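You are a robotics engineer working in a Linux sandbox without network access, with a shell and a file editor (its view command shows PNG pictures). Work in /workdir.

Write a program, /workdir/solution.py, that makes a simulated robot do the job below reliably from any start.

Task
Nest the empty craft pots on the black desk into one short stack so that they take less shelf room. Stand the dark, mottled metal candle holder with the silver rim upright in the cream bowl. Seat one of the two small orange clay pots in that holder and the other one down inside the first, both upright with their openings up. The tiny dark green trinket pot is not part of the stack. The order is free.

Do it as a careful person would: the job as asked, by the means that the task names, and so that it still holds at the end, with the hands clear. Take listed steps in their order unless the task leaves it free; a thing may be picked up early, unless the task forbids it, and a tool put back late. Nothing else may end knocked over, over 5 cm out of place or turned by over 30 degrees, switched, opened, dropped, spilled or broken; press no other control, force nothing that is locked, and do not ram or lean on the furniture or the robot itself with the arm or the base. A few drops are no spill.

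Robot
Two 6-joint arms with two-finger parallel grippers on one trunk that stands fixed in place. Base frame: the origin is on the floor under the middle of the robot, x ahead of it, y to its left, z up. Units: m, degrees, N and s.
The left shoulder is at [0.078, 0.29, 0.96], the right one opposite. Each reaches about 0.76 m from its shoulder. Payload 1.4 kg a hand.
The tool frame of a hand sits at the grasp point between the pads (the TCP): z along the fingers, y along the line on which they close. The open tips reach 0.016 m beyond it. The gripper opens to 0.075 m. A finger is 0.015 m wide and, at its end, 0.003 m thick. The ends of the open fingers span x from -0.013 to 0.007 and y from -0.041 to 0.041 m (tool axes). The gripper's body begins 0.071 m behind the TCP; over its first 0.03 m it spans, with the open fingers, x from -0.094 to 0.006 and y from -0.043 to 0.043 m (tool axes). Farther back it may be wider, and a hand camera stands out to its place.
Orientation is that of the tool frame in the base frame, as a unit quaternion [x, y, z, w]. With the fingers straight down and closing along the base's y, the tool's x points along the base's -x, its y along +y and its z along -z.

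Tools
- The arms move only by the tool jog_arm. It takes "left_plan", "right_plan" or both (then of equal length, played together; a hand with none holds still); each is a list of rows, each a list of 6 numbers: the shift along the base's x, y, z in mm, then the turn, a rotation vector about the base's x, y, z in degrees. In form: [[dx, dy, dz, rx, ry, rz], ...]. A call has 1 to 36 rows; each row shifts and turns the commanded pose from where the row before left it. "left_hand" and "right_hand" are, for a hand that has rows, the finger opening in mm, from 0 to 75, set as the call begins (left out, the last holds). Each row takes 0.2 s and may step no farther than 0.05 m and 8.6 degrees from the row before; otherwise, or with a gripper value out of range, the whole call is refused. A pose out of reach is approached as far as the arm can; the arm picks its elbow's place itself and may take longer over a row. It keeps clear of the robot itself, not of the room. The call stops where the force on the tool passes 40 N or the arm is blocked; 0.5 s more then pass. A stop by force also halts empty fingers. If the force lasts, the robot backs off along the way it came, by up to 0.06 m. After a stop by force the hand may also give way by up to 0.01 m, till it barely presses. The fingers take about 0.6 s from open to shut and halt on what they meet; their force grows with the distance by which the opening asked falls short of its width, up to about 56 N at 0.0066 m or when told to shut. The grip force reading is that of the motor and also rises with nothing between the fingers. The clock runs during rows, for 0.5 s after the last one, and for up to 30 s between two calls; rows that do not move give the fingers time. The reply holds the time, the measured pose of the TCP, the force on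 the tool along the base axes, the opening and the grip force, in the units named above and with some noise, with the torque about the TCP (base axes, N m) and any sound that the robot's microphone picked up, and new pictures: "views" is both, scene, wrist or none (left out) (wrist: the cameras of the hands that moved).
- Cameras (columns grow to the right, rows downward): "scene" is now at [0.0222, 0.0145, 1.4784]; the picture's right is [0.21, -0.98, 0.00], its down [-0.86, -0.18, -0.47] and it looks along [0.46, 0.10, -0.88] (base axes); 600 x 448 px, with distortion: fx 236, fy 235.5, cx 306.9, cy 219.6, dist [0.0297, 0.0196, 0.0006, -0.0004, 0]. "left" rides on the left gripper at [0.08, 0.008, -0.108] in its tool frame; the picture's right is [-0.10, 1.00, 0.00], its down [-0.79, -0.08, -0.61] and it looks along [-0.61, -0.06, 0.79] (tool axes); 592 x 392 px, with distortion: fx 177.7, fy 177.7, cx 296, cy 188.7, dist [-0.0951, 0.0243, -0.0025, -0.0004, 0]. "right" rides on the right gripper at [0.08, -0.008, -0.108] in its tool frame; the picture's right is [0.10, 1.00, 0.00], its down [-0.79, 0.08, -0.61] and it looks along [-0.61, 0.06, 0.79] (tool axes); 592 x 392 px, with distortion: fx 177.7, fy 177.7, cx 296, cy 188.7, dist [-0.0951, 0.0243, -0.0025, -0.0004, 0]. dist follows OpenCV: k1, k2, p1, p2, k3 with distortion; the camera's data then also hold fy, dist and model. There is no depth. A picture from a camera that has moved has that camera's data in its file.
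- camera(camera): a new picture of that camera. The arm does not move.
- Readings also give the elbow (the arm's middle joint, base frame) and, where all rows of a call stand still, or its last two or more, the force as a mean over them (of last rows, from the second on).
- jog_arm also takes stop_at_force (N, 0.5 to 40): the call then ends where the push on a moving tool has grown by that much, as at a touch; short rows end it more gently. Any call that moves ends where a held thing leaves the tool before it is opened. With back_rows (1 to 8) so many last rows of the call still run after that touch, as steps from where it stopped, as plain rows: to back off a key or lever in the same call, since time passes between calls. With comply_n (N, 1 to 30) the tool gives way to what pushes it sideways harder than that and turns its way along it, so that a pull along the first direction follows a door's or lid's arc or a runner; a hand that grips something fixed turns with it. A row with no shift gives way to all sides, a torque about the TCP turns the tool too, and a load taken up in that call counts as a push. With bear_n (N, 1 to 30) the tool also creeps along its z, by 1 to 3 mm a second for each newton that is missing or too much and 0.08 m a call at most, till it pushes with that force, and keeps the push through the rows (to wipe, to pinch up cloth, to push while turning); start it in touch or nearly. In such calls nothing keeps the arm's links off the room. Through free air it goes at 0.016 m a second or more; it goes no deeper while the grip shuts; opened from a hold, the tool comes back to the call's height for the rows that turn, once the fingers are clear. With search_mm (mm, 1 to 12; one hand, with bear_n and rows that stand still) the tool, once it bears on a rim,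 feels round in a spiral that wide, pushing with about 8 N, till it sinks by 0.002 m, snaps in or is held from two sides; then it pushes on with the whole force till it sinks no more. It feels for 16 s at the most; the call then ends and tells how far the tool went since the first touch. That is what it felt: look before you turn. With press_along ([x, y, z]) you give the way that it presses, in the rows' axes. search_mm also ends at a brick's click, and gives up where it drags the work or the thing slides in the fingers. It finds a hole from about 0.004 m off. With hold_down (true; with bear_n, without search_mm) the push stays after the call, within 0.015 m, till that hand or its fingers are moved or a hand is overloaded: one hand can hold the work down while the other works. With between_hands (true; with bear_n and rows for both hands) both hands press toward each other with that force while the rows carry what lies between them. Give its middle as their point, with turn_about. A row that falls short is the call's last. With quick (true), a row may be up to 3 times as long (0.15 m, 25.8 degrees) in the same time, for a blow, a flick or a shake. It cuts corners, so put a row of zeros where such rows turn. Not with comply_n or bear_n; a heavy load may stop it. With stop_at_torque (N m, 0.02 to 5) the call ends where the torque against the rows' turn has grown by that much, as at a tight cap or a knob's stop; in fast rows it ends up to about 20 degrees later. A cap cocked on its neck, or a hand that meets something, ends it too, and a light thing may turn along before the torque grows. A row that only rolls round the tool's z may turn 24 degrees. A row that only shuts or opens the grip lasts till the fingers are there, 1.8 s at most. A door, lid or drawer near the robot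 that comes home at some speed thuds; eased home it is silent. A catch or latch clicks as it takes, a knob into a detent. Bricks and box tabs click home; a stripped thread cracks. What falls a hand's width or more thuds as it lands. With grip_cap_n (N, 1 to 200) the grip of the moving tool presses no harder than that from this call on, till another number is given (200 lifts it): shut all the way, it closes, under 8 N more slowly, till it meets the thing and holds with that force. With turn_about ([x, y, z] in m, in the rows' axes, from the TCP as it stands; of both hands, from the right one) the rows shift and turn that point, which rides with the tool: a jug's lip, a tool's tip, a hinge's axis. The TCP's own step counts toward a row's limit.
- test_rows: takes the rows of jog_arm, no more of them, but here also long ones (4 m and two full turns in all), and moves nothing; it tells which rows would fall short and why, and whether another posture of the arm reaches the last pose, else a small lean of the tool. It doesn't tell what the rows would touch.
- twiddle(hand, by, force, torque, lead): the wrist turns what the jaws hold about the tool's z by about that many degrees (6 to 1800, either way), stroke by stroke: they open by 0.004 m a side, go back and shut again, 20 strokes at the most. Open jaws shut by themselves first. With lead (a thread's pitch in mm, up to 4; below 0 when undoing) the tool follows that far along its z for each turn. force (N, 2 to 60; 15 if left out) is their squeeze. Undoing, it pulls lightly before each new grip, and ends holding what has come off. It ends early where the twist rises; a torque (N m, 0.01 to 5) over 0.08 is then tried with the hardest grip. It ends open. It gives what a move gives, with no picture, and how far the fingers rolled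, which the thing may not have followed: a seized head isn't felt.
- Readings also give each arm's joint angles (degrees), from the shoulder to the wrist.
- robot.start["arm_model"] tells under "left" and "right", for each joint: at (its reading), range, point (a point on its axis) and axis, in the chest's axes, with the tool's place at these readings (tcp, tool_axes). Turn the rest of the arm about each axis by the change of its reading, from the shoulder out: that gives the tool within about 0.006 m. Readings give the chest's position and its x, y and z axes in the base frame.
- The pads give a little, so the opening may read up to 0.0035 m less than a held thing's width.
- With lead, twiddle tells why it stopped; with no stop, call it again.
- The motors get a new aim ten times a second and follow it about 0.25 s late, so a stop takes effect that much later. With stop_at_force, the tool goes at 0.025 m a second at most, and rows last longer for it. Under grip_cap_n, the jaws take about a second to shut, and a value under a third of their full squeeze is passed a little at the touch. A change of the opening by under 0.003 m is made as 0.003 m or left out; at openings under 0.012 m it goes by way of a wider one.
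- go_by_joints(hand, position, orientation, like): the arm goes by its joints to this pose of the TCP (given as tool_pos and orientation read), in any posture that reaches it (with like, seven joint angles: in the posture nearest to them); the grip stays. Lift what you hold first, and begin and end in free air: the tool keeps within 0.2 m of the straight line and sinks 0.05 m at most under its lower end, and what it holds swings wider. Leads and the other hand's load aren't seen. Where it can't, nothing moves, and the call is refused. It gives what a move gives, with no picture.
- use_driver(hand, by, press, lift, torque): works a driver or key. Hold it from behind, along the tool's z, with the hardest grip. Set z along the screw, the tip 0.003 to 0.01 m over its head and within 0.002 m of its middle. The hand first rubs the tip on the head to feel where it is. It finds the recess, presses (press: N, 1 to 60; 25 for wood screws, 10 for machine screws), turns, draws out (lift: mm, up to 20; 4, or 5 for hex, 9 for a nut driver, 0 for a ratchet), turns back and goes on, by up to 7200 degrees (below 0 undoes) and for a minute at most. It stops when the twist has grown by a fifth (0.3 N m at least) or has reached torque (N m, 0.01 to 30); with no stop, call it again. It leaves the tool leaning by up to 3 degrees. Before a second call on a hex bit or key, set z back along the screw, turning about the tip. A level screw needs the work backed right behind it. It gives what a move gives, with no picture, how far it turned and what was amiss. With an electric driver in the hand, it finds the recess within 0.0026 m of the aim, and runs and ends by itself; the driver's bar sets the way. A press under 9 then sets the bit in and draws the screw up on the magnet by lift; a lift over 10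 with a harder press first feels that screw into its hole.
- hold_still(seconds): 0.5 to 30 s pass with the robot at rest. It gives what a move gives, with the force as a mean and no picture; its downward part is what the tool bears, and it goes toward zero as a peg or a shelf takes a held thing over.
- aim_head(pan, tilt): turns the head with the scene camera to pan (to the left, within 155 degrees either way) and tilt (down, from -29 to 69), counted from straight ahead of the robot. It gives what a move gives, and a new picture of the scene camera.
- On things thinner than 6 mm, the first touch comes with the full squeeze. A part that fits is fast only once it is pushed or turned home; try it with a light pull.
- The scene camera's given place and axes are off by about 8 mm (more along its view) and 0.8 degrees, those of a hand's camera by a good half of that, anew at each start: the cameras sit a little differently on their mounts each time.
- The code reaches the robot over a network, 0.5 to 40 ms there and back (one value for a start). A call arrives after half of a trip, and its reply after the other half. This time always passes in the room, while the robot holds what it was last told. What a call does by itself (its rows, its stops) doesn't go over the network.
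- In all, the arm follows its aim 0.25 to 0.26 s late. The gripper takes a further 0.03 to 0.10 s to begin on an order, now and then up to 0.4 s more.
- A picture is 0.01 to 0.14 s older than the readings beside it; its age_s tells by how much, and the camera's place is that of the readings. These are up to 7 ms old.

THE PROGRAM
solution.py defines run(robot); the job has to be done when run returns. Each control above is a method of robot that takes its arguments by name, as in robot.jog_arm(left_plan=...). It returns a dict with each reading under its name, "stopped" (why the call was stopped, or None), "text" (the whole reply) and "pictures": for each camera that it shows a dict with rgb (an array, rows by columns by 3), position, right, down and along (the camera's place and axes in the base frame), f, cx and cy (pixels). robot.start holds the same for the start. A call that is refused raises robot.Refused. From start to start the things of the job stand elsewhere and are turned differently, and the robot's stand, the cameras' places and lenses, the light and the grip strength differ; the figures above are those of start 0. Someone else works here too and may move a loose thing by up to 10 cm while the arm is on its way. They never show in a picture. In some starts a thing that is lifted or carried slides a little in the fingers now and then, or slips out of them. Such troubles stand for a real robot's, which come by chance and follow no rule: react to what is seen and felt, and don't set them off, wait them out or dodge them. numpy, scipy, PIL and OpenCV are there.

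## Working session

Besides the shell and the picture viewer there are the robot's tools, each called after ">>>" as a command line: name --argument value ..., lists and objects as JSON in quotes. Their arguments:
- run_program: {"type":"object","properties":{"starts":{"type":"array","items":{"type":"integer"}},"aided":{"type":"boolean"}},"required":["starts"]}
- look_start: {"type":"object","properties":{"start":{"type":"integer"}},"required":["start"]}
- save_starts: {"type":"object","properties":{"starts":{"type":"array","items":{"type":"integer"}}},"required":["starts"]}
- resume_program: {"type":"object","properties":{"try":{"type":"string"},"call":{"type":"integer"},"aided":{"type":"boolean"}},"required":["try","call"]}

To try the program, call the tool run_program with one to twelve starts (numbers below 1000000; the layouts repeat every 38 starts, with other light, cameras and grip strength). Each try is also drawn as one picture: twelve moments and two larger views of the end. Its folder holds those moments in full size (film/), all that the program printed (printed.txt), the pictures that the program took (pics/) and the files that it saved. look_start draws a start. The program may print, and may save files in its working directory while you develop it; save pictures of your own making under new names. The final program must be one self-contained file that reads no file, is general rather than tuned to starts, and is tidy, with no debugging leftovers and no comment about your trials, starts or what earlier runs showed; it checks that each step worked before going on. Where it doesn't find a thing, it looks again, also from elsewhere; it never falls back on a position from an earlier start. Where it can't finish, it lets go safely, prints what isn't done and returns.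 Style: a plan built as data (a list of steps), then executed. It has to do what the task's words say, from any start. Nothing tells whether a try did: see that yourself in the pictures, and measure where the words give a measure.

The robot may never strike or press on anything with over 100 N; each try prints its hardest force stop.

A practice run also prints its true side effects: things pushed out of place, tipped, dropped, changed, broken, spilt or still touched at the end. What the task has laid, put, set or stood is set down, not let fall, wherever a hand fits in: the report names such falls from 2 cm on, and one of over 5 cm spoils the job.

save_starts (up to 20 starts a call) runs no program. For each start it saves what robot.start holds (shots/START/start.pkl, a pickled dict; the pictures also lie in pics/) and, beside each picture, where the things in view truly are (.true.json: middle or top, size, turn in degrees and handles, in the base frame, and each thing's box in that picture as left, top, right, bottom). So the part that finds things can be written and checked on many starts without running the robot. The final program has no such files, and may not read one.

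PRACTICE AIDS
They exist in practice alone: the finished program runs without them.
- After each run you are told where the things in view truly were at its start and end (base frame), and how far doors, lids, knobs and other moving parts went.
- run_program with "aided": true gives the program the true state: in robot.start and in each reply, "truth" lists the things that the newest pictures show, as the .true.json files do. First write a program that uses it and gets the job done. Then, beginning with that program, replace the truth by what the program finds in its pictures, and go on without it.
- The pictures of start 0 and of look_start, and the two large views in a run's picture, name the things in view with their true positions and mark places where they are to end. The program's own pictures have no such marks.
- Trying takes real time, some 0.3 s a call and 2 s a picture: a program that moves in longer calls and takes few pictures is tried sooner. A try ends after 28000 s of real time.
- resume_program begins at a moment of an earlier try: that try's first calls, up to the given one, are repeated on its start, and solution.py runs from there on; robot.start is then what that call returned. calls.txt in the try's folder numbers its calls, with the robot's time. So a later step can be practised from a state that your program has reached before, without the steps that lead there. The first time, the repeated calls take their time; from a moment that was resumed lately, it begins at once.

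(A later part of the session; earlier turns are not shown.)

```bash
cd /workdir && cat src/d_job.py | head -420
```

```text
# ---------------------------------------------------------------------- job

HEAD_POSES = ((0, 52), (20, 45), (-20, 45), (0, 64))
FINGER_CHECKS = ((0.36, 0.27, -30, 42), (0.36, 0.27, -35, 8), (0.36, 0.33, 5, 55), (0.3, 0.42, 25, 20))
ROUNDS = 10


class Job:
    def __init__(self, robot):
        self.robot = robot
        self.hands = [Hand(robot, side) for side in ("left", "right")]
        self.bowl, self.holder = Thing("bowl", BOWL, None), Thing("holder", HOLDER, None)
        self.pots = [Thing("pot", POT, None), Thing("pot", POT, None)]
        self.things, self.unprepared = [], list(self.hands)
        self.spots = self.home = None

    def undone(self):
        """What is still to be done, in words."""
        holder, *pots = (bool(not t.on or t.tilt > TOPPLED) for t in [self.holder] + self.pots)
        return (["the holder is not upright in the bowl"] * holder
                + ["the first pot is not upright in the holder"] * all(pots)
                + ["the second pot is not upright in the first"] * any(pots))

    def topmost(self, thing):
        """What is on top of the stack that rises from this thing."""
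        return next((self.topmost(t) for t in self.things if t.on is thing), thing)

    # -- mapping

    def park(self, hand):
        if hand.pos[2] < 0.87:
            hand.withdraw(UP, 0.885 - hand.pos[2], 0.012)
        pos = np.array([0.27, 0.47 * hand.sign, 1.02])
        if np.linalg.norm(pos - hand.pos) > 0.04:
            hand.go(pos, attitude(25 * hand.sign, 25), 0.035)

    def prepare(self, hand):
        """Learn where the hand's camera sits, against a background that shows the fingers well."""
        results = []
        for x, y, yaw, tilt in FINGER_CHECKS:
            hand.go(np.array([x, y * hand.sign, 1.0]), attitude(yaw * hand.sign, tilt), 0.035)
            results.append((hand.calibrate(), hand.mount))
            if results[-1][0] > 0.5:
                break
        hand.mount = max(results, key=lambda result: result[0])[1]
        self.park(hand)

    def survey(self, disturbed):
        """Find all that is on the desk, with the arms out of the way.  After a mishap, look closely too."""
        for pan, tilt in HEAD_POSES:
            view = View(self.robot.aim_head(pan=pan, tilt=tilt)["pictures"]["scene"])
            if self.locate(view):
                if self.spots is None:
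                    self.spots, self.home = self.desk_spots(view), self.bowl.pos
                untouched = not (disturbed or any(t.on for t in self.things))
                if untouched or self.confirm() or any(self.search(hand) and self.confirm() for hand in self.hands):
                    return
        raise Setback("not all things of the stack are to be seen")

    def locate(self, view):
        """Map the desk from the head's picture.  A pot that is not in sight is taken to be in the holder."""
        def likeliest(thing, finds, faintest):
            def likelihood(found):
                moved = 1 if thing.pos is None else apart(found[0].pos, thing.pos)
                return found[1] + 0.15 * (moved < 0.14) + 0.15 * (moved < 0.03)

            best = max(finds, key=likelihood)
            return best[0] if likelihood(best) > faintest else None

        holder = likeliest(self.holder, scan(view, HOLDER), 0.72)
        if not holder:
            return False
        beneath, score = sweep(view, replace(holder, shape=BOWL), [holder, Thing("", POT, holder.at(0.04))], 0.025)
        bowl = likeliest(self.bowl, scan(view, BOWL) + [(beneath, score + 0.4)], 0.9)
        if not bowl:
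            return False
        self.bowl.pos = bowl.pos
        self.holder.on = self.bowl if apart(holder.pos, bowl.pos) < 0.05 else None
        self.holder.pos, self.holder.axis = self.bowl.seat if self.holder.on else holder.pos, UP
        for pot, base in zip(self.pots, [self.holder] + self.pots):
            pot.on, pot.pos, pot.axis = base, base.seat, UP
        self.find_pot(view, 0.62)
        self.find_pot(view, 0.62)
        stack = [self.bowl, self.holder] + self.pots
        self.things = stack + [replace(t, name="trinket") for t, score in scan(view, TRINKET, stack)[:3]
                               if score > 0.8 and clearance(t.pos, t, stack) > 0]
        return True

    def find_pot(self, view, faintest):
        """Whether the picture shows one more loose pot; it then replaces one that was thought to be in the holder."""
        view.cover(self.holder.points(np.vstack([ring(HOLDER.radius, h) for h in (0, 0.08)])))
        found, score = scan(view, POT, [self.holder] + self.pots)[0]
        missing = [pot for pot in self.pots if pot.on]
        if missing and score > faintest:
            missing[-1].on, missing[-1].pos, missing[-1].axis = None, found.pos, UP
        return bool(missing) and score > faintest

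    def search(self, hand):
        """Look over the desk with a hand's camera for a pot that is hidden from the head."""
        hand.go(np.array([0.46, 0.22 * hand.sign, 1.02]), attitude(-25 * hand.sign, 25), 0.035, opening=0.02)
        hand.look(self.things, None, 36)
        self.park(hand)
        return self.find_pot(hand.view, 0.4)

    def peer(self, thing, aside):
        """Bring the nearer hand's camera over a thing, turned aside by some degrees."""
        hand = min(self.hands, key=lambda h: apart(thing.pos, h.base))
        self.park(without(self.hands, hand)[0])
        yaw = hand.bearing(thing.pos) + aside
        poses = [(np.r_[thing.middle[:2], DESK + 0.14] - back * heading(yaw), attitude(yaw, tilt))
                 for back, tilt in grid(np.arange(0.03, 0.35, 0.03), (15, 25, 35, 45))]
        hand.go(*max(poses, key=lambda pose: min(hand.room(*pose)[0], 0.03)), 0.035, opening=0.02)
        return hand

    def examine(self, thing):
        """Find from two sides how a thing stands or lies."""
        views = []
        for aside in (-25, 25):
            hand = self.peer(thing, aside)
            hand.look(without(self.things, thing), None, 36)
            views.append(hand.view)
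        fit = tumble(views, thing, without(self.things, thing))
        if fit.quality > 0.55 and fit.thing.tilt > TOPPLED:
            thing.move(fit.thing, self.things)
        return fit.quality > 0.55

    def confirm(self):
        """Whether a close look shows the holder, the pot on top in it and the loose pots where the map has them."""
        holder, top = self.holder, self.topmost(self.holder)
        hand = self.peer(holder, 0)
        hand.look(self.things, holder, 36)
        seen = hand.look(self.things, holder, 16)
        found = ((not holder.on or self.bowl in seen)
                 and (holder in seen or self.examine(holder))
                 and (top is holder or top in seen or holder.tilt > TOPPLED)
                 and all(self.examine(pot) for pot in self.pots if not pot.on))
        for hand in self.hands:
            self.park(hand)
        return found

    def desk_spots(self, view):
        """Places with bare desk all round: there the picture is as grey as it is beside the things."""
        soft = cv2.GaussianBlur(view.rgb, (0, 0), 1.5)
        warmth = (soft[..., 0] - soft[..., 2]) / (soft[..., 0] + soft[..., 2] + 10)
        beside = np.vstack([t.pos + ring(t.shape.radius + 0.04, 0) for t in [self.bowl, self.holder] + self.pots])
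        grey = np.median(view.sample(warmth, view.pixels(beside)))
        spots = grid(np.arange(0.38, 0.72, 0.02), np.arange(-0.34, 0.35, 0.02), [DESK])
        disc = np.vstack([ring(r, 0) for r in (0.02, 0.04, 0.055, 0.07)])
        return spots[(view.sample(warmth, view.pixels(spots[:, None] + disc)) < grey + 0.05).mean(1) > 0.98]

    # -- planning

    def handy(self, thing, count, hands):
        """Free spots for a thing, well apart, that lie nearest to these hands."""
        chosen = []
        for spot_ in sorted(self.spots, key=lambda s: max(apart(s, hand.base) for hand in hands)):
            if len(chosen) < count and clearance(spot_, thing, self.things) > 0.04:
                chosen += [spot_] * all(apart(spot_, other) > 0.05 for other in chosen)
        return chosen

    def rightings(self, thing):
        """Lists of steps that stand a toppled thing up, at once or after laying it down anew."""
        spots = [s for hands in (self.hands, self.hands[:1], self.hands[1:]) for s in self.handy(thing, 2, hands)]
        yield from ([Step(thing, spot=s)] for s in spots)
        if not any(t.on is thing for t in self.things):
            for spot_ in spots:
                for yaw in range(0, 360, 45):
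                    yield [Step(thing, spot=spot_, axis=leaning(yaw, thing.shape.lying)), Step(thing, spot=spot_)]

    def stackings(self):
        """Lists of steps that finish the stack.  The pots go into the holder while it stands
        on the desk, because the bowl may be too far away to reach down into it there.
        A bowl that is out of reach is fetched to within a little of where it first stood."""
        bowl, holder = self.bowl, self.holder
        loose = [pot for pot in self.pots if not pot.on]
        nearest = min(self.hands, key=lambda hand: apart(self.home, hand.base))
        nearer = self.home - np.clip(apart(self.home, nearest.base) - 0.69, 0, 0.03) * heading(nearest.bearing(self.home))
        clearings = [[(pot, s)] for pot in loose for hand in self.hands for s in self.handy(pot, 2, [hand])]
        stagings = [[(holder, s)] for s in self.handy(holder, 8, self.hands)]
        fetchings = [[(bowl, nearer)]]
        for clearing, fetching, staging, backward in product([[]] + clearings, [[]] + fetchings, [[]] + stagings, (1, -1)):
            order = loose[::backward]
            yield ([Step(thing, spot=s) for thing, s in clearing + staging]
                   + [Step(pot, base) for pot, base in zip(order, [self.topmost(holder)] + order)]
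                   + [Step(thing, spot=s) for thing, s in fetching]
                   + [Step(holder, bowl)] * bool(staging or not holder.on))

    def plan(self):
        """The cheapest list of steps from the present state."""
        toppled = [t for t in [self.holder] + self.pots if t.tilt > TOPPLED and (t is self.holder or not t.on)]
        best, lowest = None, np.inf
        for steps in self.rightings(toppled[0]) if toppled else self.stackings():
            cost = rehearse(steps, self.hands, self.things, lowest)
            if cost < lowest:
                best, lowest = steps, cost
        if best is None:
            raise Setback("no arm can get at everything")
        return best

    # -- doing

    def see(self, hand, thing, span):
        """Look at a thing, and more widely if it is not found at once."""
        for width in (span, span + 16):
            seen = hand.look(self.things, thing, width)
            if hand.load and not hand.holds:
                raise Setback(f"the {hand.load.name} has slipped out of the fingers")
            if not thing or thing in seen or thing.root in seen:
                return seen
        raise Setback(f"the {thing.root.name} is not where it was")

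    def aim(self, step):
        """Choose the way and the turn for a step anew, now that the thing's place is better known."""
        if rehearse([step], [step.hand], self.things) == np.inf:
            raise Setback(f"the {step.thing.name} cannot be reached")
        return step.way, stance(step.hand, step.way.take, step.thing, obstacles(self.things, step.thing),
                                HOVER, step.way.turns)[1]

    def take(self, step):
        hand, thing = step.hand, step.thing

        def pose(lift, aside=0.0, back=0.0):
            pos, rot = way.take.pose(thing, yaw)
            way_in = (way.retreat(thing, yaw) - UP) * min(lift, 0.025)
            return pos + UP * lift + way_in + aside * rot[:, 1] - back * rot[:, 2] * [1, 1, 0], rot

        def off():
            return (pose(0)[0] - hand.pos) @ hand.rot

        def watch(span):
            self.see(hand, thing, span)
            if apart(thing.pos, aimed_at) > 0.025:
                raise Setback(f"the {thing.name} has been moved")

        way, yaw = self.aim(step)
        hand.go(*pose(HOVER, back=0.05), 0.035, opening=way.take.opening)
        self.see(hand, thing, 36)
        (way, yaw), aimed_at = self.aim(step), thing.pos
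        if np.linalg.norm(rotvec(pose(0)[1] @ hand.rot.T)) > 0.25 or abs(hand.opening - way.take.opening) > 0.002:
            hand.go(*pose(HOVER), 0.025, opening=way.take.opening)
            watch(24)
        round_pots = 0.005 * np.sign(way.take.pos[1]) * any(t.on is thing for t in self.things)
        close = 0.003 if way.haul else 0.0015
        for _ in range(3):
            hand.reach(*pose(0.05, round_pots), 0.002, 0.015)
            watch(14)
            if round_pots:
                hand.reach(*pose(0.028, round_pots), 0.002, 0.01, 2)
            hand.reach(*pose(0.025), close, 0.01, heavy=bool(way.haul))
            hand.reach(*pose(0), close, 0.01, 2, heavy=bool(way.haul))
            watch(12)
            if np.linalg.norm(off()) < 5 * close:
                break
            hand.withdraw(way.retreat(thing, yaw), 0.03)
        else:
            raise Setback(f"the fingers do not get round the {thing.name}")
        hand.reach(*pose(0), close + 0.0005, 0.01, 2, heavy=bool(way.haul))
        slack = off() * [1, 0, 1]
        for grip in way.haul:
            hand.haul(*grip.pose(thing, yaw), grip.opening)
        hand.jog([STILL] * 7, opening=0, grip_cap_n=40 if thing.shape is POT else 200)
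        if not (0.0008 < hand.opening < 0.014 if way.pinches else 0.03 < hand.opening < 0.06):
            hand.set_fingers(way.take.opening)
            hand.withdraw(way.retreat(thing, yaw), 0.03)
            raise Setback(f"the fingers did not shut on the {thing.name}")
        thing.on, hand.load, hand.planned = None, thing, way.hold
        hand.held = replace(thing, pos=slack - way.hold.pos @ way.hold.rot, axis=UP @ way.hold.rot)
        hand.carry(self.things)

    def approach(self, step):
        """The cost, the turn and the lean with which the load is best brought to its goal."""
        hand, shape = step.hand, step.thing.shape
        goal, around = step.goal(step.base), obstacles(self.things, step.thing, step.base)
        options = []
        for lean in (0, 3, 6, 9, 12):
            cost, yaw = stance(hand, hand.grip.leaned(lean, shape), goal, around, 0.06,
                               STRAIGHT if shape is BOWL else ALL_ROUND)
            options.append((cost + lean / 3, yaw, lean))
        return min(options, key=lambda option: option[0])

    def set_down(self, step):
        hand, thing, base = step.hand, step.thing, step.base

        def goal():
            return step.goal(base)

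        def settle():
            _, turn_, lean_ = self.approach(step)
            if turn_ is None:
                raise Setback(f"the place for the {thing.name} cannot be reached")
            return turn_, lean_

        def pose(lift):
            pos, rot = hand.grip.leaned(lean, thing.shape).pose(goal(), yaw)
            room_for_finger = 0.002 * unit((goal().pos - pos) * [1, 1, 0]) * (base is self.holder)
            return pos + UP * lift + room_for_finger, rot

        over = max(t.body[:, 2].max() for t in obstacles(self.things, thing)) + 0.02
        hand.withdraw(UP, max(over - thing.body[:, 2].min(), 0.01), 0.012)
        self.see(hand, None, 20)
        yaw, lean = settle()
        level = goal().body[:, 2].min()
        hand.go(*pose(over - level), 0.02)
        self.see(hand, base, 28)
        yaw, lean = settle()
        if base and base.root.top[2] - level > 0.04:
            hand.reach(*pose(base.root.top[2] - level + 0.008), 0.003, 0.012)
        for allowed in (0.007, 0.009, 0.012):
            hand.reach(*pose(0.034), 0.002, 0.012)
            self.see(hand, base, 12)
            hand.reach(*pose(0.027), 0.0012 if base else 0.003, 0.01)
            hand.lower(*pose(0), *((0.0015, 0.01) if base else (0.004, 0.019)))
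            self.see(hand, base, 8)
            if thing.middle[2] - goal().middle[2] < (allowed if base else 0.012):
                break
            hand.withdraw(UP, 0.015)
        else:
            raise Setback(f"the {thing.name} does not go down")
        hand.set_fingers(hand.opening + 0.01)
        hand.load, thing.on = None, base
        thing.move(replace(goal(), pos=goal().pos + (thing.middle - goal().middle) * [1, 1, 0]), self.things)
        if thing.tilt > TOPPLED and hand.opening < 0.03:
            hand.withdraw(thing.axis, 0.03)
        hand.withdraw(UP, 0.075)

    def check(self, step):
        """See that the thing, and the pot on top of it, sit where they should."""
        seen = self.see(step.hand, step.thing, 14)
        for thing in (step.thing, self.topmost(step.thing)):
            if thing not in seen:
                raise Setback(f"the {thing.name} is not seen in its place")

    def execute(self, steps):
        for step, following in zip(steps, steps[1:] + [None]):
            self.take(step)
            self.set_down(step)
            self.check(step)
            if not following or following.hand is not step.hand:
                self.park(step.hand)

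    def put_away(self, hand):
        """Put the load on the desk, as far as may be from all else, which may have been moved."""
        load = hand.load

        def cost(step):
            crowded = 30 * max(0.12 - clearance(step.spot, load, self.things), 0)
            return self.approach(step)[0] + apart(step.spot, load.pos) + crowded + angle(step.axis, UP)

        axes = [UP] + [leaning(yaw, load.shape.lying) for yaw in range(0, 360, 45)] * int(load.tilt > 45)
        spots = self.handy(load, 40, [hand])
        self.set_down(min((Step(load, spot=s, axis=axis, hand=hand) for s in spots for axis in axes), key=cost))

    def recover(self):
        """Get both hands empty and out of the way."""
        for hand in self.hands:
            if hand.load:
                hand.jog([STILL] * 5)
                hand.carry(self.things)
            if hand.holds:
                self.put_away(hand)
            hand.load = None
            if hand.opening < 0.011:
                hand.set_fingers(0.014)
            self.park(hand)

    def let_go(self):
        """Lower what is still held until it rests, open the fingers and draw the arms back."""
        with suppress(Setback):
            self.recover()
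        for hand in self.hands:
            if hand.holds:
                hand.carry(self.things)
                with suppress(Setback):
                    hand.go(hand.pos - UP * (hand.load.body[:, 2].min() - DESK), hand.rot, 0.006, stop_at_force=20)
            with suppress(Setback):
                hand.set_fingers(hand.opening + 0.01)
                self.park(hand)

    def work(self, disturbed):
        while self.unprepared:
            self.prepare(self.unprepared[0])
            self.unprepared.pop(0)
        self.recover()
        self.survey(disturbed)
        for _ in range(4):
            self.execute(self.plan())
            if not self.undone():
                break
        view = View(self.robot.aim_head(pan=HEAD_POSES[0][0], tilt=HEAD_POSES[0][1])["pictures"]["scene"])
        if self.undone() or not self.locate(view) or self.undone():
            raise Setback("the stack is not in order")


def run(robot):
    job = Job(robot)
    for round_ in range(ROUNDS):
        try:
            job.work(disturbed=round_ > 0)
            print("Done: both pots are nested in the holder, and the holder stands in the bowl.")
            return
        except (Setback, robot.Refused, ValueError) as setback:
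            print("Setback:", setback)
    job.let_go()
    print("Not done:", "; ".join(job.undone()) or "the stack could not be seen to be in order")
```

```bash
cd /workdir && cat src/a_vision.py
```

```text
"""Nest two clay pots in the candle holder and stand the holder in the bowl.

The head camera maps the desk.  The hands' cameras then fit the things'
outlines, which gives both where a thing is and how far the hand truly is from
its reading.  The job is a list of steps; each one is checked by eye, and the
list is made anew from a fresh map whenever a step fails.
"""
from contextlib import suppress
from dataclasses import dataclass, field, replace
from functools import lru_cache, partial
from itertools import product

import cv2
import numpy as np
from scipy.spatial.transform import Rotation

DESK = 0.74
UP = np.array([0.0, 0.0, 1.0])
TOPPLED = 12


# ---------------------------------------------------------------- geometry

def unit(v):
    return v / max(np.linalg.norm(v), 1e-9)


def turn(rotvec):
    return Rotation.from_rotvec(rotvec).as_matrix()


def rotvec(matrix):
    return Rotation.from_matrix(matrix).as_rotvec()


def swing(a, b):
    """The shortest turn, as a rotation vector, that takes direction a to b."""
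    normal = np.cross(a, b)
    size = np.linalg.norm(normal)
    return np.arctan2(size, a @ b) * (normal / size if size > 1e-9 else np.array([1.0, 0, 0]))


def angle(a, b):
    return np.degrees(np.linalg.norm(swing(a, b)))


def heading(degrees):
    return np.array([np.cos(np.radians(degrees)), np.sin(np.radians(degrees)), 0.0])


def apart(a, b):
    return np.hypot(a[0] - b[0], a[1] - b[1])


def without(things, thing):
    return [t for t in things if t is not thing]


def grid(*axes):
    return np.stack(np.meshgrid(*axes, indexing="ij"), -1).reshape(-1, len(axes))


def ring(radius, height, count=36):
    t = np.linspace(0, 2 * np.pi, count, endpoint=False)
    return np.c_[radius * np.cos(t), radius * np.sin(t), np.full(count, height)]


def leaning(yaw, tilt):
    """The direction that leans by tilt from straight up toward heading yaw."""
    return np.sin(np.radians(tilt)) * heading(yaw) + np.cos(np.radians(tilt)) * UP


def attitude(yaw, tilt, roll=0.0):
    """Tool axes with the fingers leaning from straight down toward heading yaw."""
    return Rotation.from_euler("ZYZ", [yaw, 180 - tilt, roll], degrees=True).as_matrix()


# ------------------------------------------------------------------ things

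@dataclass(frozen=True)
class Shape:
    """A round thing.  Its outline is given by rings (radius, height over the foot).
    What is seated in it has its foot at seat, give or take play (height, lean).
    On its side it leans by lying."""
    radius: float
    height: float
    foot: float
    cue: str
    solids: tuple
    mouth: tuple = None
    seat: float = 0.0
    play: tuple = None
    lying: float = 90.0


POT = Shape(0.027, 0.047, 0.017, "red", (((0.0267, 0.046), (0.0265, 0.036)), ((0.0233, 0.036), (0.017, 0.0))),
            (0.0263, 0.0463), 0.026, (0.002, 3), 80.0)
HOLDER = Shape(0.042, 0.062, 0.042, "dark", (((0.0417, 0.0616), (0.0415, 0.0)),), (0.0386, 0.062), 0.0035, (0.0005, 1))
BOWL = Shape(0.064, 0.043, 0.046, "cream", (), (0.0642, 0.042), 0.009, (0.0015, 5))
TRINKET = Shape(0.026, 0.052, 0.026, "dark",
                (((0.014, 0.0), (0.024, 0.012), (0.026, 0.022), (0.019, 0.035), (0.006, 0.046)),))


@dataclass(eq=False)
class Thing:
    """pos is the middle of its foot; on is what it is seated in."""
    name: str
    shape: Shape
    pos: np.ndarray
    axis: np.ndarray = field(default_factory=UP.copy)
    on: "Thing" = None

    def points(self, local):
        return np.asarray(local) @ turn(swing(UP, self.axis)).T + self.pos

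    def at(self, height):
        return self.pos + height * self.axis

    @property
    def middle(self):
        return self.at(self.shape.height / 2)

    @property
    def top(self):
        return self.at(self.shape.height)

    @property
    def seat(self):
        return self.at(self.shape.seat)

    @property
    def tilt(self):
        return angle(self.axis, UP)

    @property
    def body(self):
        """Points whose hull is the thing's outside."""
        shape = self.shape
        return self.points(np.vstack([ring(*r) for r in sum(shape.solids, ()) or ((shape.foot, 0), shape.mouth)]))

    @property
    def root(self):
        return self.on.root if self.on else self

    def rides(self, other):
        return self.on is not None and (self.on is other or self.on.rides(other))

    def rested(self, place, axis=UP, floor=DESK):
        """A copy that rests on the floor with this axis and with its middle over place."""
        thing = replace(self, pos=np.r_[place[:2], 0] - axis * self.shape.height / 2, axis=axis, on=None)
        return replace(thing, pos=thing.pos + UP * (floor - thing.body[:, 2].min()))

    def follow(self, before, after):
        """Move as if fixed to a thing that went from one pose to another."""
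        rotation = turn(swing(before.axis, after.axis))
        self.pos, self.axis = after.pos + rotation @ (self.pos - before.pos), rotation @ self.axis

    def move(self, to, things):
        """Take on another pose, together with all that is seated in it."""
        before = replace(self)
        for thing in things:
            if thing is self or thing.rides(self):
                thing.follow(before, to)

    def cylindrical(self, points):
        """Each point's height along the axis, and how far outside the wall it lies."""
        shape, offsets = self.shape, points - self.pos
        height = offsets @ self.axis
        wall = shape.foot + (shape.radius - shape.foot) * np.clip(1.3 * height / shape.height, 0, 1)
        return height, np.linalg.norm(offsets - height[..., None] * self.axis, axis=-1) - wall

    def distance(self, points):
        """How near the nearest of the points comes to this thing.  Only the bowl has room for a hand inside."""
        height, outside = self.cylindrical(points)
        if self.shape is BOWL:
            outside = np.minimum(np.abs(outside) - 0.002, np.maximum(outside, height - self.shape.seat))
        return np.max([outside, height - self.shape.height, -height], 0).min()

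    def hides(self, points, eye):
        """Which of the points this thing's wall or floor hides from the eye."""
        rays = points[:, None] + np.linspace(0.004, 1, 120)[:, None] * (eye - points)[:, None]
        height, outside = self.cylindrical(rays)
        level = (height > 0) & (height < self.shape.height + 0.002)
        from_outside = (level & (outside >= 0)).any(1) | (height[:, 0] < 0)
        return (level & (outside < 0)).any(1) & from_outside


# ------------------------------------------------------------------ vision

@dataclass
class Outline:
    """Points in a thing's frame, their outward normals in the picture, and the share of the whole that they are."""
    features: tuple
    cue: str
    points: np.ndarray
    normals: np.ndarray
    share: float


class View:
    """A picture, its camera, and the cues in which the things stand out."""

    def __init__(self, picture):
        self.rgb = np.asarray(picture["rgb"], np.float32)
        self.pos = np.array(picture["position"], float)
        axes = np.array([picture["right"], picture["down"], picture["along"]], float).T
        self.rot = Rotation.from_matrix(axes).as_matrix()
        self.lens = np.array([[picture["f"], 0, picture["cx"]],
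                              [0, picture.get("fy", picture["f"]), picture["cy"]], [0, 0, 1]], float)
        self.dist = np.array(picture.get("dist", np.zeros(5)), float)
        soft = cv2.GaussianBlur(self.rgb, (0, 0), 0.7)
        light = np.sqrt(soft.mean(2) + 10) / 4.5
        red, green, blue = soft.transpose(2, 0, 1)
        cast, around = np.median((red + 5) / (green + 5)), cv2.GaussianBlur(red + green, (0, 0), 5)
        self.cues = {"dark": -light,
                     "cream": light + 14 * (green - blue) / (green + blue + 20),
                     "red": 3 * np.clip((red - cast * green) / (around + 20), 0, 0.45),
                     "glow": np.sqrt(np.maximum(red - 0.8 * green, 0) + 5) / 4.5}
        self.free = np.zeros(light.shape, np.float32)
        self.free[4:-4, 4:-4] = 1

    def pixels(self, points):
        local = (np.asarray(points) - self.pos) @ self.rot
        depth = np.maximum(local[..., 2], 0.25 * np.linalg.norm(local, axis=-1))
        x, y = local[..., 0] / depth, local[..., 1] / depth
        k1, k2, p1, p2, k3 = self.dist
        r = x * x + y * y
        gain = 1 + r * (k1 + r * (k2 + r * k3))
        bent = np.stack([x * gain + 2 * p1 * x * y + p2 * (r + 2 * x * x),
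                         y * gain + p1 * (r + 2 * y * y) + 2 * p2 * x * y], -1)
        return bent * self.lens.diagonal()[:2] + self.lens[:2, 2]

    def ray(self, pixel):
        flat = cv2.undistortPointsIter(np.array([[pixel]], float), self.lens, self.dist, None, None, (3, 40, 1e-6))
        return unit(self.rot @ np.append(flat.ravel(), 1))

    def on_level(self, pixel, z):
        ray = self.ray(pixel)
        return self.pos + ray * (z - self.pos[2]) / min(ray[2], -0.05)

    @staticmethod
    def sample(image, pixels):
        pixels = np.atleast_2d(pixels).astype(np.float32)
        flat = pixels.reshape(len(pixels), -1, 2)
        values = cv2.remap(image, flat[..., 0], flat[..., 1], cv2.INTER_LINEAR)
        return values.reshape(pixels.shape[:-1] + image.shape[2:])

    def cover(self, points):
        """Leave out of all fits what lies behind these points' hull."""
        cv2.fillConvexPoly(self.free, cv2.convexHull(self.pixels(points).astype(np.int32)), 0)

    def hull(self, thing, rings):
        local = np.vstack([ring(*r) for r in rings])
        pixels = self.pixels(thing.points(local)).astype(np.float32)
        order = cv2.convexHull(pixels, returnPoints=False).ravel()
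        return local[order], pixels[order]

    def features(self, thing, others):
        """The cue, the solids and the mouth by which a thing shows from here.  Of a pot down in the holder
        only the lip is lit.  From above, the holder's wall mirrors the bowl; from the side, it has no mouth."""
        shape = thing.shape
        steep = unit(self.pos - thing.top) @ thing.axis
        if shape is POT:
            sunk = any(o.shape is HOLDER and np.linalg.norm(o.at(0.052) - thing.top) < 0.02 for o in others)
            return ("glow", (), shape.mouth) if sunk else (shape.cue, shape.solids, None)
        if shape is HOLDER:
            mirrors = steep > 0.6 and any(o.shape is BOWL and apart(o.pos, thing.pos) < 0.08 for o in others)
            return shape.cue, () if mirrors else shape.solids, shape.mouth if steep > 0.12 else None
        return shape.cue, shape.solids, shape.mouth

    def outline(self, thing, others, features=None, count=48):
        """The part of a thing's outline that nothing hides."""
        cue, solids, mouth = features = features or self.features(thing, others)
        loops = [self.hull(thing, rings) for rings in solids + (((mouth,),) if mouth else ())]
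        polygons = [pixels for _, pixels in loops[:len(solids)]]
        alike = [self.hull(o, rings)[1] for o in others if o.shape is thing.shape for rings in solids]
        points, normals, total = [], [], 0
        for index, (local, pixels) in enumerate(loops):
            number = count * 3 // 2 if index == len(solids) else count * 2 // 3 if mouth else count
            steps = np.roll(pixels, -1, 0) - pixels
            lengths = np.linalg.norm(steps, axis=1) + 1e-9
            ends = np.cumsum(lengths)
            along = (np.arange(number) + 0.5) / number * ends[-1]
            side = np.searchsorted(ends, along)
            part = (1 - (ends[side] - along) / lengths[side])[:, None]
            spots = local[side] + part * (np.roll(local, -1, 0) - local)[side]
            seen = (pixels[side] + part * steps[side]).tolist()

            def clear_of(polygon, margin):
                return np.array([cv2.pointPolygonTest(polygon, p, True) < -margin for p in seen])

            keep = np.ones(number, bool)
            if index < len(solids):
                for polygon in polygons[:index] + polygons[index + 1:]:
                    keep &= clear_of(polygon, 0.7)
                if mouth:
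                    keep &= spots[:, 2] < mouth[1] - 0.004
            total += keep.sum()
            for polygon in alike:
                keep &= clear_of(polygon, 2.0)
            points.append(spots[keep])
            normals.append((steps[side][:, ::-1] * [1, -1] / lengths[side, None])[keep])
        points, normals = np.vstack(points), np.vstack(normals)
        if len(points):
            world = thing.points(points)
            keep = self.sample(self.free, self.pixels(world)) > 0.99
            for other in others:
                keep &= ~other.hides(world, self.pos)
            points, normals = points[keep], normals[keep]
        return Outline(features, cue, points, normals, len(points) / max(total, 1))

    def edges(self, cue, pixels, normals, reach):
        """The nearest strong edge along each normal, and how clear it is (0 to 1)."""
        offsets = np.arange(-reach - 1, reach + 1.01, 0.5)
        values = self.sample(self.cues[cue], pixels[:, None] + offsets[:, None] * normals[:, None])
        falls, offsets = values[:, :-4] - values[:, 4:], offsets[2:-2]
        best = np.argmax(falls * np.exp(-0.5 * (offsets / reach) ** 2), 1)
        inner = np.clip(best, 1, len(offsets) - 2)
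        a, b, c = (falls[np.arange(len(pixels)), inner + k] for k in (-1, 0, 1))
        shift = offsets[inner] + 0.5 * np.clip(0.5 * (a - c) / np.minimum(a - 2 * b + c, -1e-6), -1, 1)
        return pixels + shift[:, None] * normals, np.clip(b / 0.18, 0, 1) * (best == inner)

    def contrast(self, outline, pixels):
        """For each placing of an outline (a row of pixels), how well its cue falls off across it."""
        inner, outer = (self.sample(self.cues[outline.cue], pixels + k * outline.normals) for k in (-1.4, 1.4))
        return (np.tanh((inner - outer) / 0.15) * self.sample(self.free, pixels)).mean(-1)


@dataclass
class Match:
    """A thing's outline and the picture's edges that go with it."""
    outline: Outline
    edges: np.ndarray
    weights: np.ndarray

    @classmethod
    def of(cls, view, thing, others, reach, features=None):
        outline = view.outline(thing, others, features)
        if len(outline.points) < 8:
            return None
        pixels = view.pixels(thing.points(outline.points))
        return cls(outline, *view.edges(outline.cue, pixels, outline.normals, reach))

    def misses(self, view, world):
        return ((view.pixels(world) - self.edges) * self.outline.normals).sum(1)

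    def quality(self, view, thing):
        return float(np.mean(self.weights * (np.abs(self.misses(view, thing.points(self.outline.points))) < 1.2)))

    def slopes(self, view, thing):
        world = thing.points(self.outline.points)
        misses = self.misses(view, world)
        slopes = np.array([self.misses(view, world + 1e-5 * e) - misses for e in np.eye(3)]).T / 1e-5
        return world, misses, slopes


@dataclass
class Fit:
    thing: Thing
    match: Match = None
    quality: float = 0.0

    @property
    def share(self):
        return self.match.outline.share if self.match else 0.0


def nudged(thing, step):
    """A thing shifted, and turned about its middle."""
    axis = turn(step[3:]) @ thing.axis
    return replace(thing, pos=thing.middle + step[:3] - axis * thing.shape.height / 2, axis=axis)


def leeway(shift, lean):
    """The six ways in which a pose may be off, as columns of shift and turn."""
    return np.diag(np.r_[np.broadcast_to(shift, 3), np.radians(np.broadcast_to(lean, 3))])


def snap(view, guess, others, modes, reaches=(3, 2, 2), blur=0.0, features=None):
    """Fit a thing to the edges near its guessed outline, within the leeway given by modes.
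    All edges together may be out by about blur pixels."""
    thing, amounts, features = guess, np.zeros(7), features or view.features(guess, others)
    for reach in reaches:
        match = Match.of(view, thing, others, reach, features)
        if match is None:
            return Fit(thing)
        for _ in range(2):
            world, misses, slopes = match.slopes(view, thing)
            misses += blur * amounts[6]
            jacobian = np.c_[np.c_[slopes, np.cross(world - thing.middle, slopes)] @ modes, np.full(len(misses), blur)]
            weighted = jacobian.T * (match.weights / (1 + (misses / (0.35 * reach)) ** 2))
            amounts -= np.linalg.solve(weighted @ jacobian + np.eye(7), weighted @ misses + amounts)
            thing = nudged(guess, modes @ amounts[:6])
    match.edges -= blur * amounts[6] * match.outline.normals
    return Fit(thing, match, match.quality(view, thing))


def contrasts(view, guess, others, steps):
    """The contrast of a thing's outline after each of these shifts and turns."""
    outline = view.outline(guess, others, count=28)
    if len(outline.points) < 6:
        return np.zeros(len(steps))
    arms = guess.points(outline.points) - guess.middle
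    placings = arms @ turn(-steps[:, 3:]) + guess.middle + steps[:, None, :3]
    return view.contrast(outline, view.pixels(placings))


def sweep(view, guess, others, reach):
    """The best place for a thing on its level, within reach of the guess, and the contrast there."""
    steps = grid(*[np.linspace(-reach, reach, 21)] * 2, *[[0]] * 4)
    scores = contrasts(view, guess, others, steps)
    return nudged(guess, steps[scores.argmax()]), scores.max()


def spot(view, guess, others, span):
    """Look for a thing at its guessed place, then within span pixels of it, nearer or farther too."""
    near = snap(view, guess, others, leeway(0.005, 2))
    if near.quality > 0.8:
        return near
    sight = guess.middle - view.pos
    across = unit(np.cross(sight, view.rot[:, 1]))
    axes = np.array([across, unit(np.cross(sight, across))]) * np.linalg.norm(sight) / view.lens[0, 0]
    tries = grid(*[np.arange(-span, span + 1, 1.8)] * 2, np.linspace(-1, 1, 5) * min(0.18, 0.04 + span / 200))
    steps = np.c_[tries @ np.vstack([axes, sight]), np.zeros_like(tries)]
    scores = contrasts(view, guess, others, steps) - 0.08 * (tries[:, :2] ** 2).sum(1) / span ** 2
    best = Fit(guess)
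    for _ in range(3):
        index = scores.argmax()
        around = [nudged(o, steps[index]) if o.rides(guess) else o for o in others]
        fit = snap(view, nudged(guess, steps[index]), around, leeway(0.02, 4), (5, 3, 2, 2), 0, view.features(guess, others))
        best = max(best, fit, key=lambda f: f.quality)
        if best.quality > 0.75:
            break
        scores[np.linalg.norm(tries - tries[index], axis=1) < 5] = -1
    return best if best.quality > near.quality + 0.1 else near


def fit_seated(view, thing, others):
    """Fit a seated thing where it was last seen or, if that is clearly better, anywhere in its seat."""
    base = thing.on
    height, lean = base.shape.play
    anywhere, _ = sweep(view, replace(thing, pos=base.seat, axis=base.axis), others, 0.012)
    modes = leeway((0.002, 0.002, height), lean)
    near, far = (snap(view, guess, others, modes, (4, 3, 3), 0.5) for guess in (thing, anywhere))
    return far if far.quality > near.quality + 0.08 and far.share > 0.5 else near


def tumble(views, thing, others):
    """The resting pose that fits all the pictures best: upright, leaning, on its side or upside down."""
    floor = max([DESK] + [o.seat[2] for o in others if o.shape is BOWL and apart(o.pos, thing.middle) < 0.05])
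    best = Fit(thing)
    for tilt, step in ((0, 360), (thing.shape.lying, 20), (180, 360), (35, 45)):
        for yaw in range(0, 360, step):
            guess = thing.rested(thing.middle, leaning(yaw, tilt), floor)
            fits = [spot(view, guess, others, 30) for view in views]
            quality = np.mean([fit.quality for fit in fits]) + 0.1 * (tilt == 0) - 0.1 * (tilt == 35)
            if quality > best.quality:
                axis = sum(fit.thing.axis for fit in fits)
                axis = leaning(np.degrees(np.arctan2(axis[1], axis[0])), angle(axis, UP) if tilt == 35 else tilt)
                place = views[-1].on_level(views[-1].pixels(fits[-1].thing.middle), guess.middle[2])
                best = Fit(thing.rested(place, axis, floor), quality=quality)
    return best


def scan(view, shape, others=()):
    """The likeliest places of such a thing on the desk, with their contrast, best first."""
    tiles = grid(np.arange(0.3, 0.95, 0.1), np.arange(-0.55, 0.6, 0.1), [DESK])
    found = []
    for thing, score in sorted((sweep(view, Thing("", shape, tile), (), 0.05) for tile in tiles), key=lambda f: -f[1]):
        if all(apart(thing.pos, o.pos) > 0.8 * (shape.radius + o.shape.radius) for o in [*others, *(f[0] for f in found)]):
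            found.append((thing, score))
    return found
```

```bash
cd /workdir && cat src/z_debug.py && cat nt.sh && cat calls.py && cat lk.py && ls runs | tail -30
```

```text
# ---- development hooks (not part of the final program)
import pickle as _pickle
import time as _time
np.set_printoptions(precision=1, suppress=True, linewidth=200)
_run, _look, _looks, _log, _lines = run, Hand.look, [], [], []
_NAMES = {POT: "small clay pot", HOLDER: "votive holder", BOWL: "sorting bowl"}
_print = print


def _note(*a):
    _lines.append(" ".join(map(str, a)))


def print(*a):
    _note(*a)
    _print(*a)


class _Robot:
    def __init__(self, robot):
        self._r, self.start, self.Refused, self.n = robot, robot.start, robot.Refused, 0

    def __getattr__(self, name):
        def call(**k):
            reply = getattr(self._r, name)(**k)
            self.n += 1
            extra = [l for l in reply["text"].split("\n") if not l.startswith(("t:", "left_", "right_", "chest", "head", "left joints", "right joints", "truth", "stops so far"))]
            if reply.get("stopped"):
                print(f"  !! call {self.n} t={reply.get('t')}", extra)
            elif extra:
                _note(f"  !! call {self.n} t={reply.get('t')}", extra)
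            _log.append((name, k, reply))
            return reply
        return call


def _pack(things):
    return [(t.name, t.pos.copy(), t.axis.copy(), things.index(t.on) if t.on else None) for t in things]


def _debug_look(self, things, target=None, span=24):
    state = dict(side=self.side, shift=self.shift, twist=self.twist, mount=self.mount, doubt=self.doubt, seen_from=self.seen_from,
                 load=things.index(self.load) if self.load else None, held=self.held and (self.held.pos, self.held.axis),
                 planned=self.planned and (self.planned.pos, self.planned.rot, self.planned.opening), things=_pack(things), target=things.index(target) if target else None, span=span, call=len(_log))
    seen = _look(self, things, target, span)
    view = self.view
    im = cv2.resize((255 * (view.rgb / 255) ** 0.75).astype(np.uint8), None, fx=2, fy=2, interpolation=cv2.INTER_CUBIC)
    line = f"L{len(_looks):02d} c{self.robot.n} {self.side[0]} z={self.pos[2]:.3f} o={self.opening * 1000:.1f} miss={np.round((self.goal[0] - self.reading()[0]) * 1000).astype(int)} sh={np.round(self.shift * 1000).astype(int)} tw={np.degrees(rotvec(self.twist))}"
    for t in things:
        held = self.load and t.root is self.load
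        points = view.outline(t, without(things, t)).points
        for u in view.pixels(t.points(points)) if len(points) else ():
            cv2.circle(im, tuple(int(round(c * 2 + 0.5)) for c in u), 1, (0, 255, 255) if held else (0, 255, 0) if t in seen else (255, 0, 0), -1)
        if held and t is self.load or target is not None and t.root is target.root:
            line += f" | {t.name}{'*' if held else ''} q{seen.get(t, 0):.2f} {np.round((t.pos - [0, 0, DESK]) * 1000).astype(int)} {angle(t.axis, UP):.0f}d"
            T = [x for x in self.reply.get("truth", []) if x["name"] == _NAMES.get(t.shape)]
            if T:
                x = min(T, key=lambda x: np.linalg.norm((x["centre"] - t.middle) * [1, 1, 2]))
                line += f" e{np.round((t.middle - x['centre']) * 1000).astype(int)} {x['tilt']}d"
    _note(line + f" n{len(seen)}")
    cv2.putText(im, f"L{len(_looks):02d}", (360, 20), 0, 0.6, (255, 255, 0), 2)
    cv2.imwrite(f"look{len(_looks):02d}.jpg", im[:560, :, ::-1])
    _looks.append(state)
    return seen


Hand.look = _debug_look
_plan, _take, _calibrate = Job.plan, Job.take, Hand.calibrate


def _debug_plan(self):
    t = _time.process_time()
    _note("map", [(x.name[:7], *np.round(x.pos[:2] * 1000).astype(int).tolist(), round(x.tilt), x.on and x.on.name) for x in self.things])
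    steps = _plan(self)
    print(f"plan {_time.process_time() - t:.0f}s:", "; ".join(f"{s.thing.name}>{s.base.name if s.base else np.round(s.spot[:2] * 100).astype(int)}{'' if s.axis[2] > 0.9 else 'lying'} {s.hand.side[0]}{angle(s.way.take.rot[:, 2], -UP):.0f}{'N' if s.way.haul else ''}" for s in steps))
    return steps


def _debug_take(self, step):
    _note("==", step.thing.name, step.base and step.base.name, step.hand.side, np.round(step.way.take.pos * 1000))
    return _take(self, step)


def _debug_calibrate(self):
    score = _calibrate(self)
    _note(f"calibrate {self.side} {score:.2f}", self.mount * 1000)
    return score


_tumble, _tumbles = tumble, []


def tumble(views, thing, others):
    t = _time.process_time()
    fit = _tumble(views, thing, others)
    T = [x for x in _log[-1][2].get("truth", []) if x["name"] == _NAMES.get(thing.shape)]
    x = min(T, key=lambda x: np.linalg.norm(x["centre"] - thing.middle)) if T else None
    print(f"tumble{len(_tumbles)} {_time.process_time() - t:.0f}s {thing.name} q{fit.quality:.2f} tilt {fit.thing.tilt:.0f} yaw {np.degrees(np.arctan2(*fit.thing.axis[1::-1])):.0f}", np.round(fit.thing.middle * 1000), "truth", x and (x["centre"], x["tilt"]))
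    _tumbles.append(([dict(rgb=v.rgb.astype(np.uint8), pos=v.pos, rot=v.rot, lens=v.lens, dist=v.dist, free=v.free.astype(np.uint8)) for v in views], _pack([replace(t, on=None) for t in [thing] + others]), x))
    return fit


Job.plan, Job.take, Hand.calibrate = _debug_plan, _debug_take, _debug_calibrate


def run(robot):
    try:
        r = _Robot(robot)
        _run(r)
        x = r.aim_head(pan=0, tilt=52)
        print("end tilts", [(t["name"][-6:], t.get("tilt")) for t in x.get("truth", []) if "trinket" not in t["name"]])
    finally:
        open("notes.txt", "w").write("\n".join(_lines) + "\n")
        _pickle.dump((robot.start, _log), open("log.pkl", "wb"))
        _pickle.dump(_looks, open("looks.pkl", "wb"))
        _pickle.dump(_tumbles, open("tumbles.pkl", "wb"))
#!/bin/sh
# nt.sh RUN PATTERN BEFORE AFTER
d=$(ls -d runs/*$1 | tail -1)
grep -B$3 -A$4 -E "$2" $d/notes.txt | sed -e 's/ sh=.*tw=\[[^]]*\]//' -e 's/| [a-z]* pot q0.00[^|]*|/|/' -e 's/approached as far as the arm can: //' -e 's/  */ /g'| cut -c1-250
import pickle,sys,glob,numpy as np
from scipy.spatial.transform import Rotation as R
np.set_printoptions(precision=1,suppress=True,linewidth=220)
d=sys.argv[1];d=sorted(glob.glob(f'runs/{d}'))[-1] if '_' in d else sorted(glob.glob(f'runs/*_start{d}'))[-1]
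start,log=pickle.load(open(d+'/log.pkl','rb'))
for i in range(int(sys.argv[2])-1,int(sys.argv[3])):
    n,k,r=log[i]
    side='left' if 'left_plan' in k else 'right'
    rows=np.array(k.get(side+'_plan',[[0]*6]))
    z=R.from_quat(r[side+'_orientation']).as_matrix()[:,2]
    ex=[l[:110] for l in r['text'].split('\n') if 'reach' in l or 'stopped' in l or 'sound' in l]
    print(i+1,r['t'],side[0],len(rows),rows.sum(0),k.get(side+'_hand',''),'->',np.array(r[side+'_tool_pos'])*1000,'tilt %.1f'%np.degrees(np.arccos(-z[2])),'o',r[side+'_opening'],'F',np.array(r[side+'_ft_force']),'q',np.array(r[side+'_joint angles'])[[1,3,4,5]],[e[e.find('row'):] for e in ex])
import sys,glob
from mont import mont
fs=[]
for a in sys.argv[1:]:
    d,ls=a.split(':');d=sorted(glob.glob(f'runs/{d}'))[-1] if '_' in d else sorted(glob.glob(f'runs/*_start{d}'))[-1]
    for l in ls.split(','):
        r=list(map(int,l.split('-')))
        fs+=[f'{d}/look{i:02d}.jpg' for i in range(r[0],r[-1]+1)]
mont(fs,'v/a.png',4,(280,20,900,520),0.62)
015_start71
016_start107
016_start109
016_start37
016_start51
016_start71
016_start73
016_start79
016_start80
016_start86
016_start90
016_start94
016_start95
017_start73
018_start117
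018_start124
018_start86
019_start73
020_start117
020_start147
020_start149
020_start155
020_start156
020_start160
020_start162
020_start163
020_start164
020_start170
020_start171
020_start193
```

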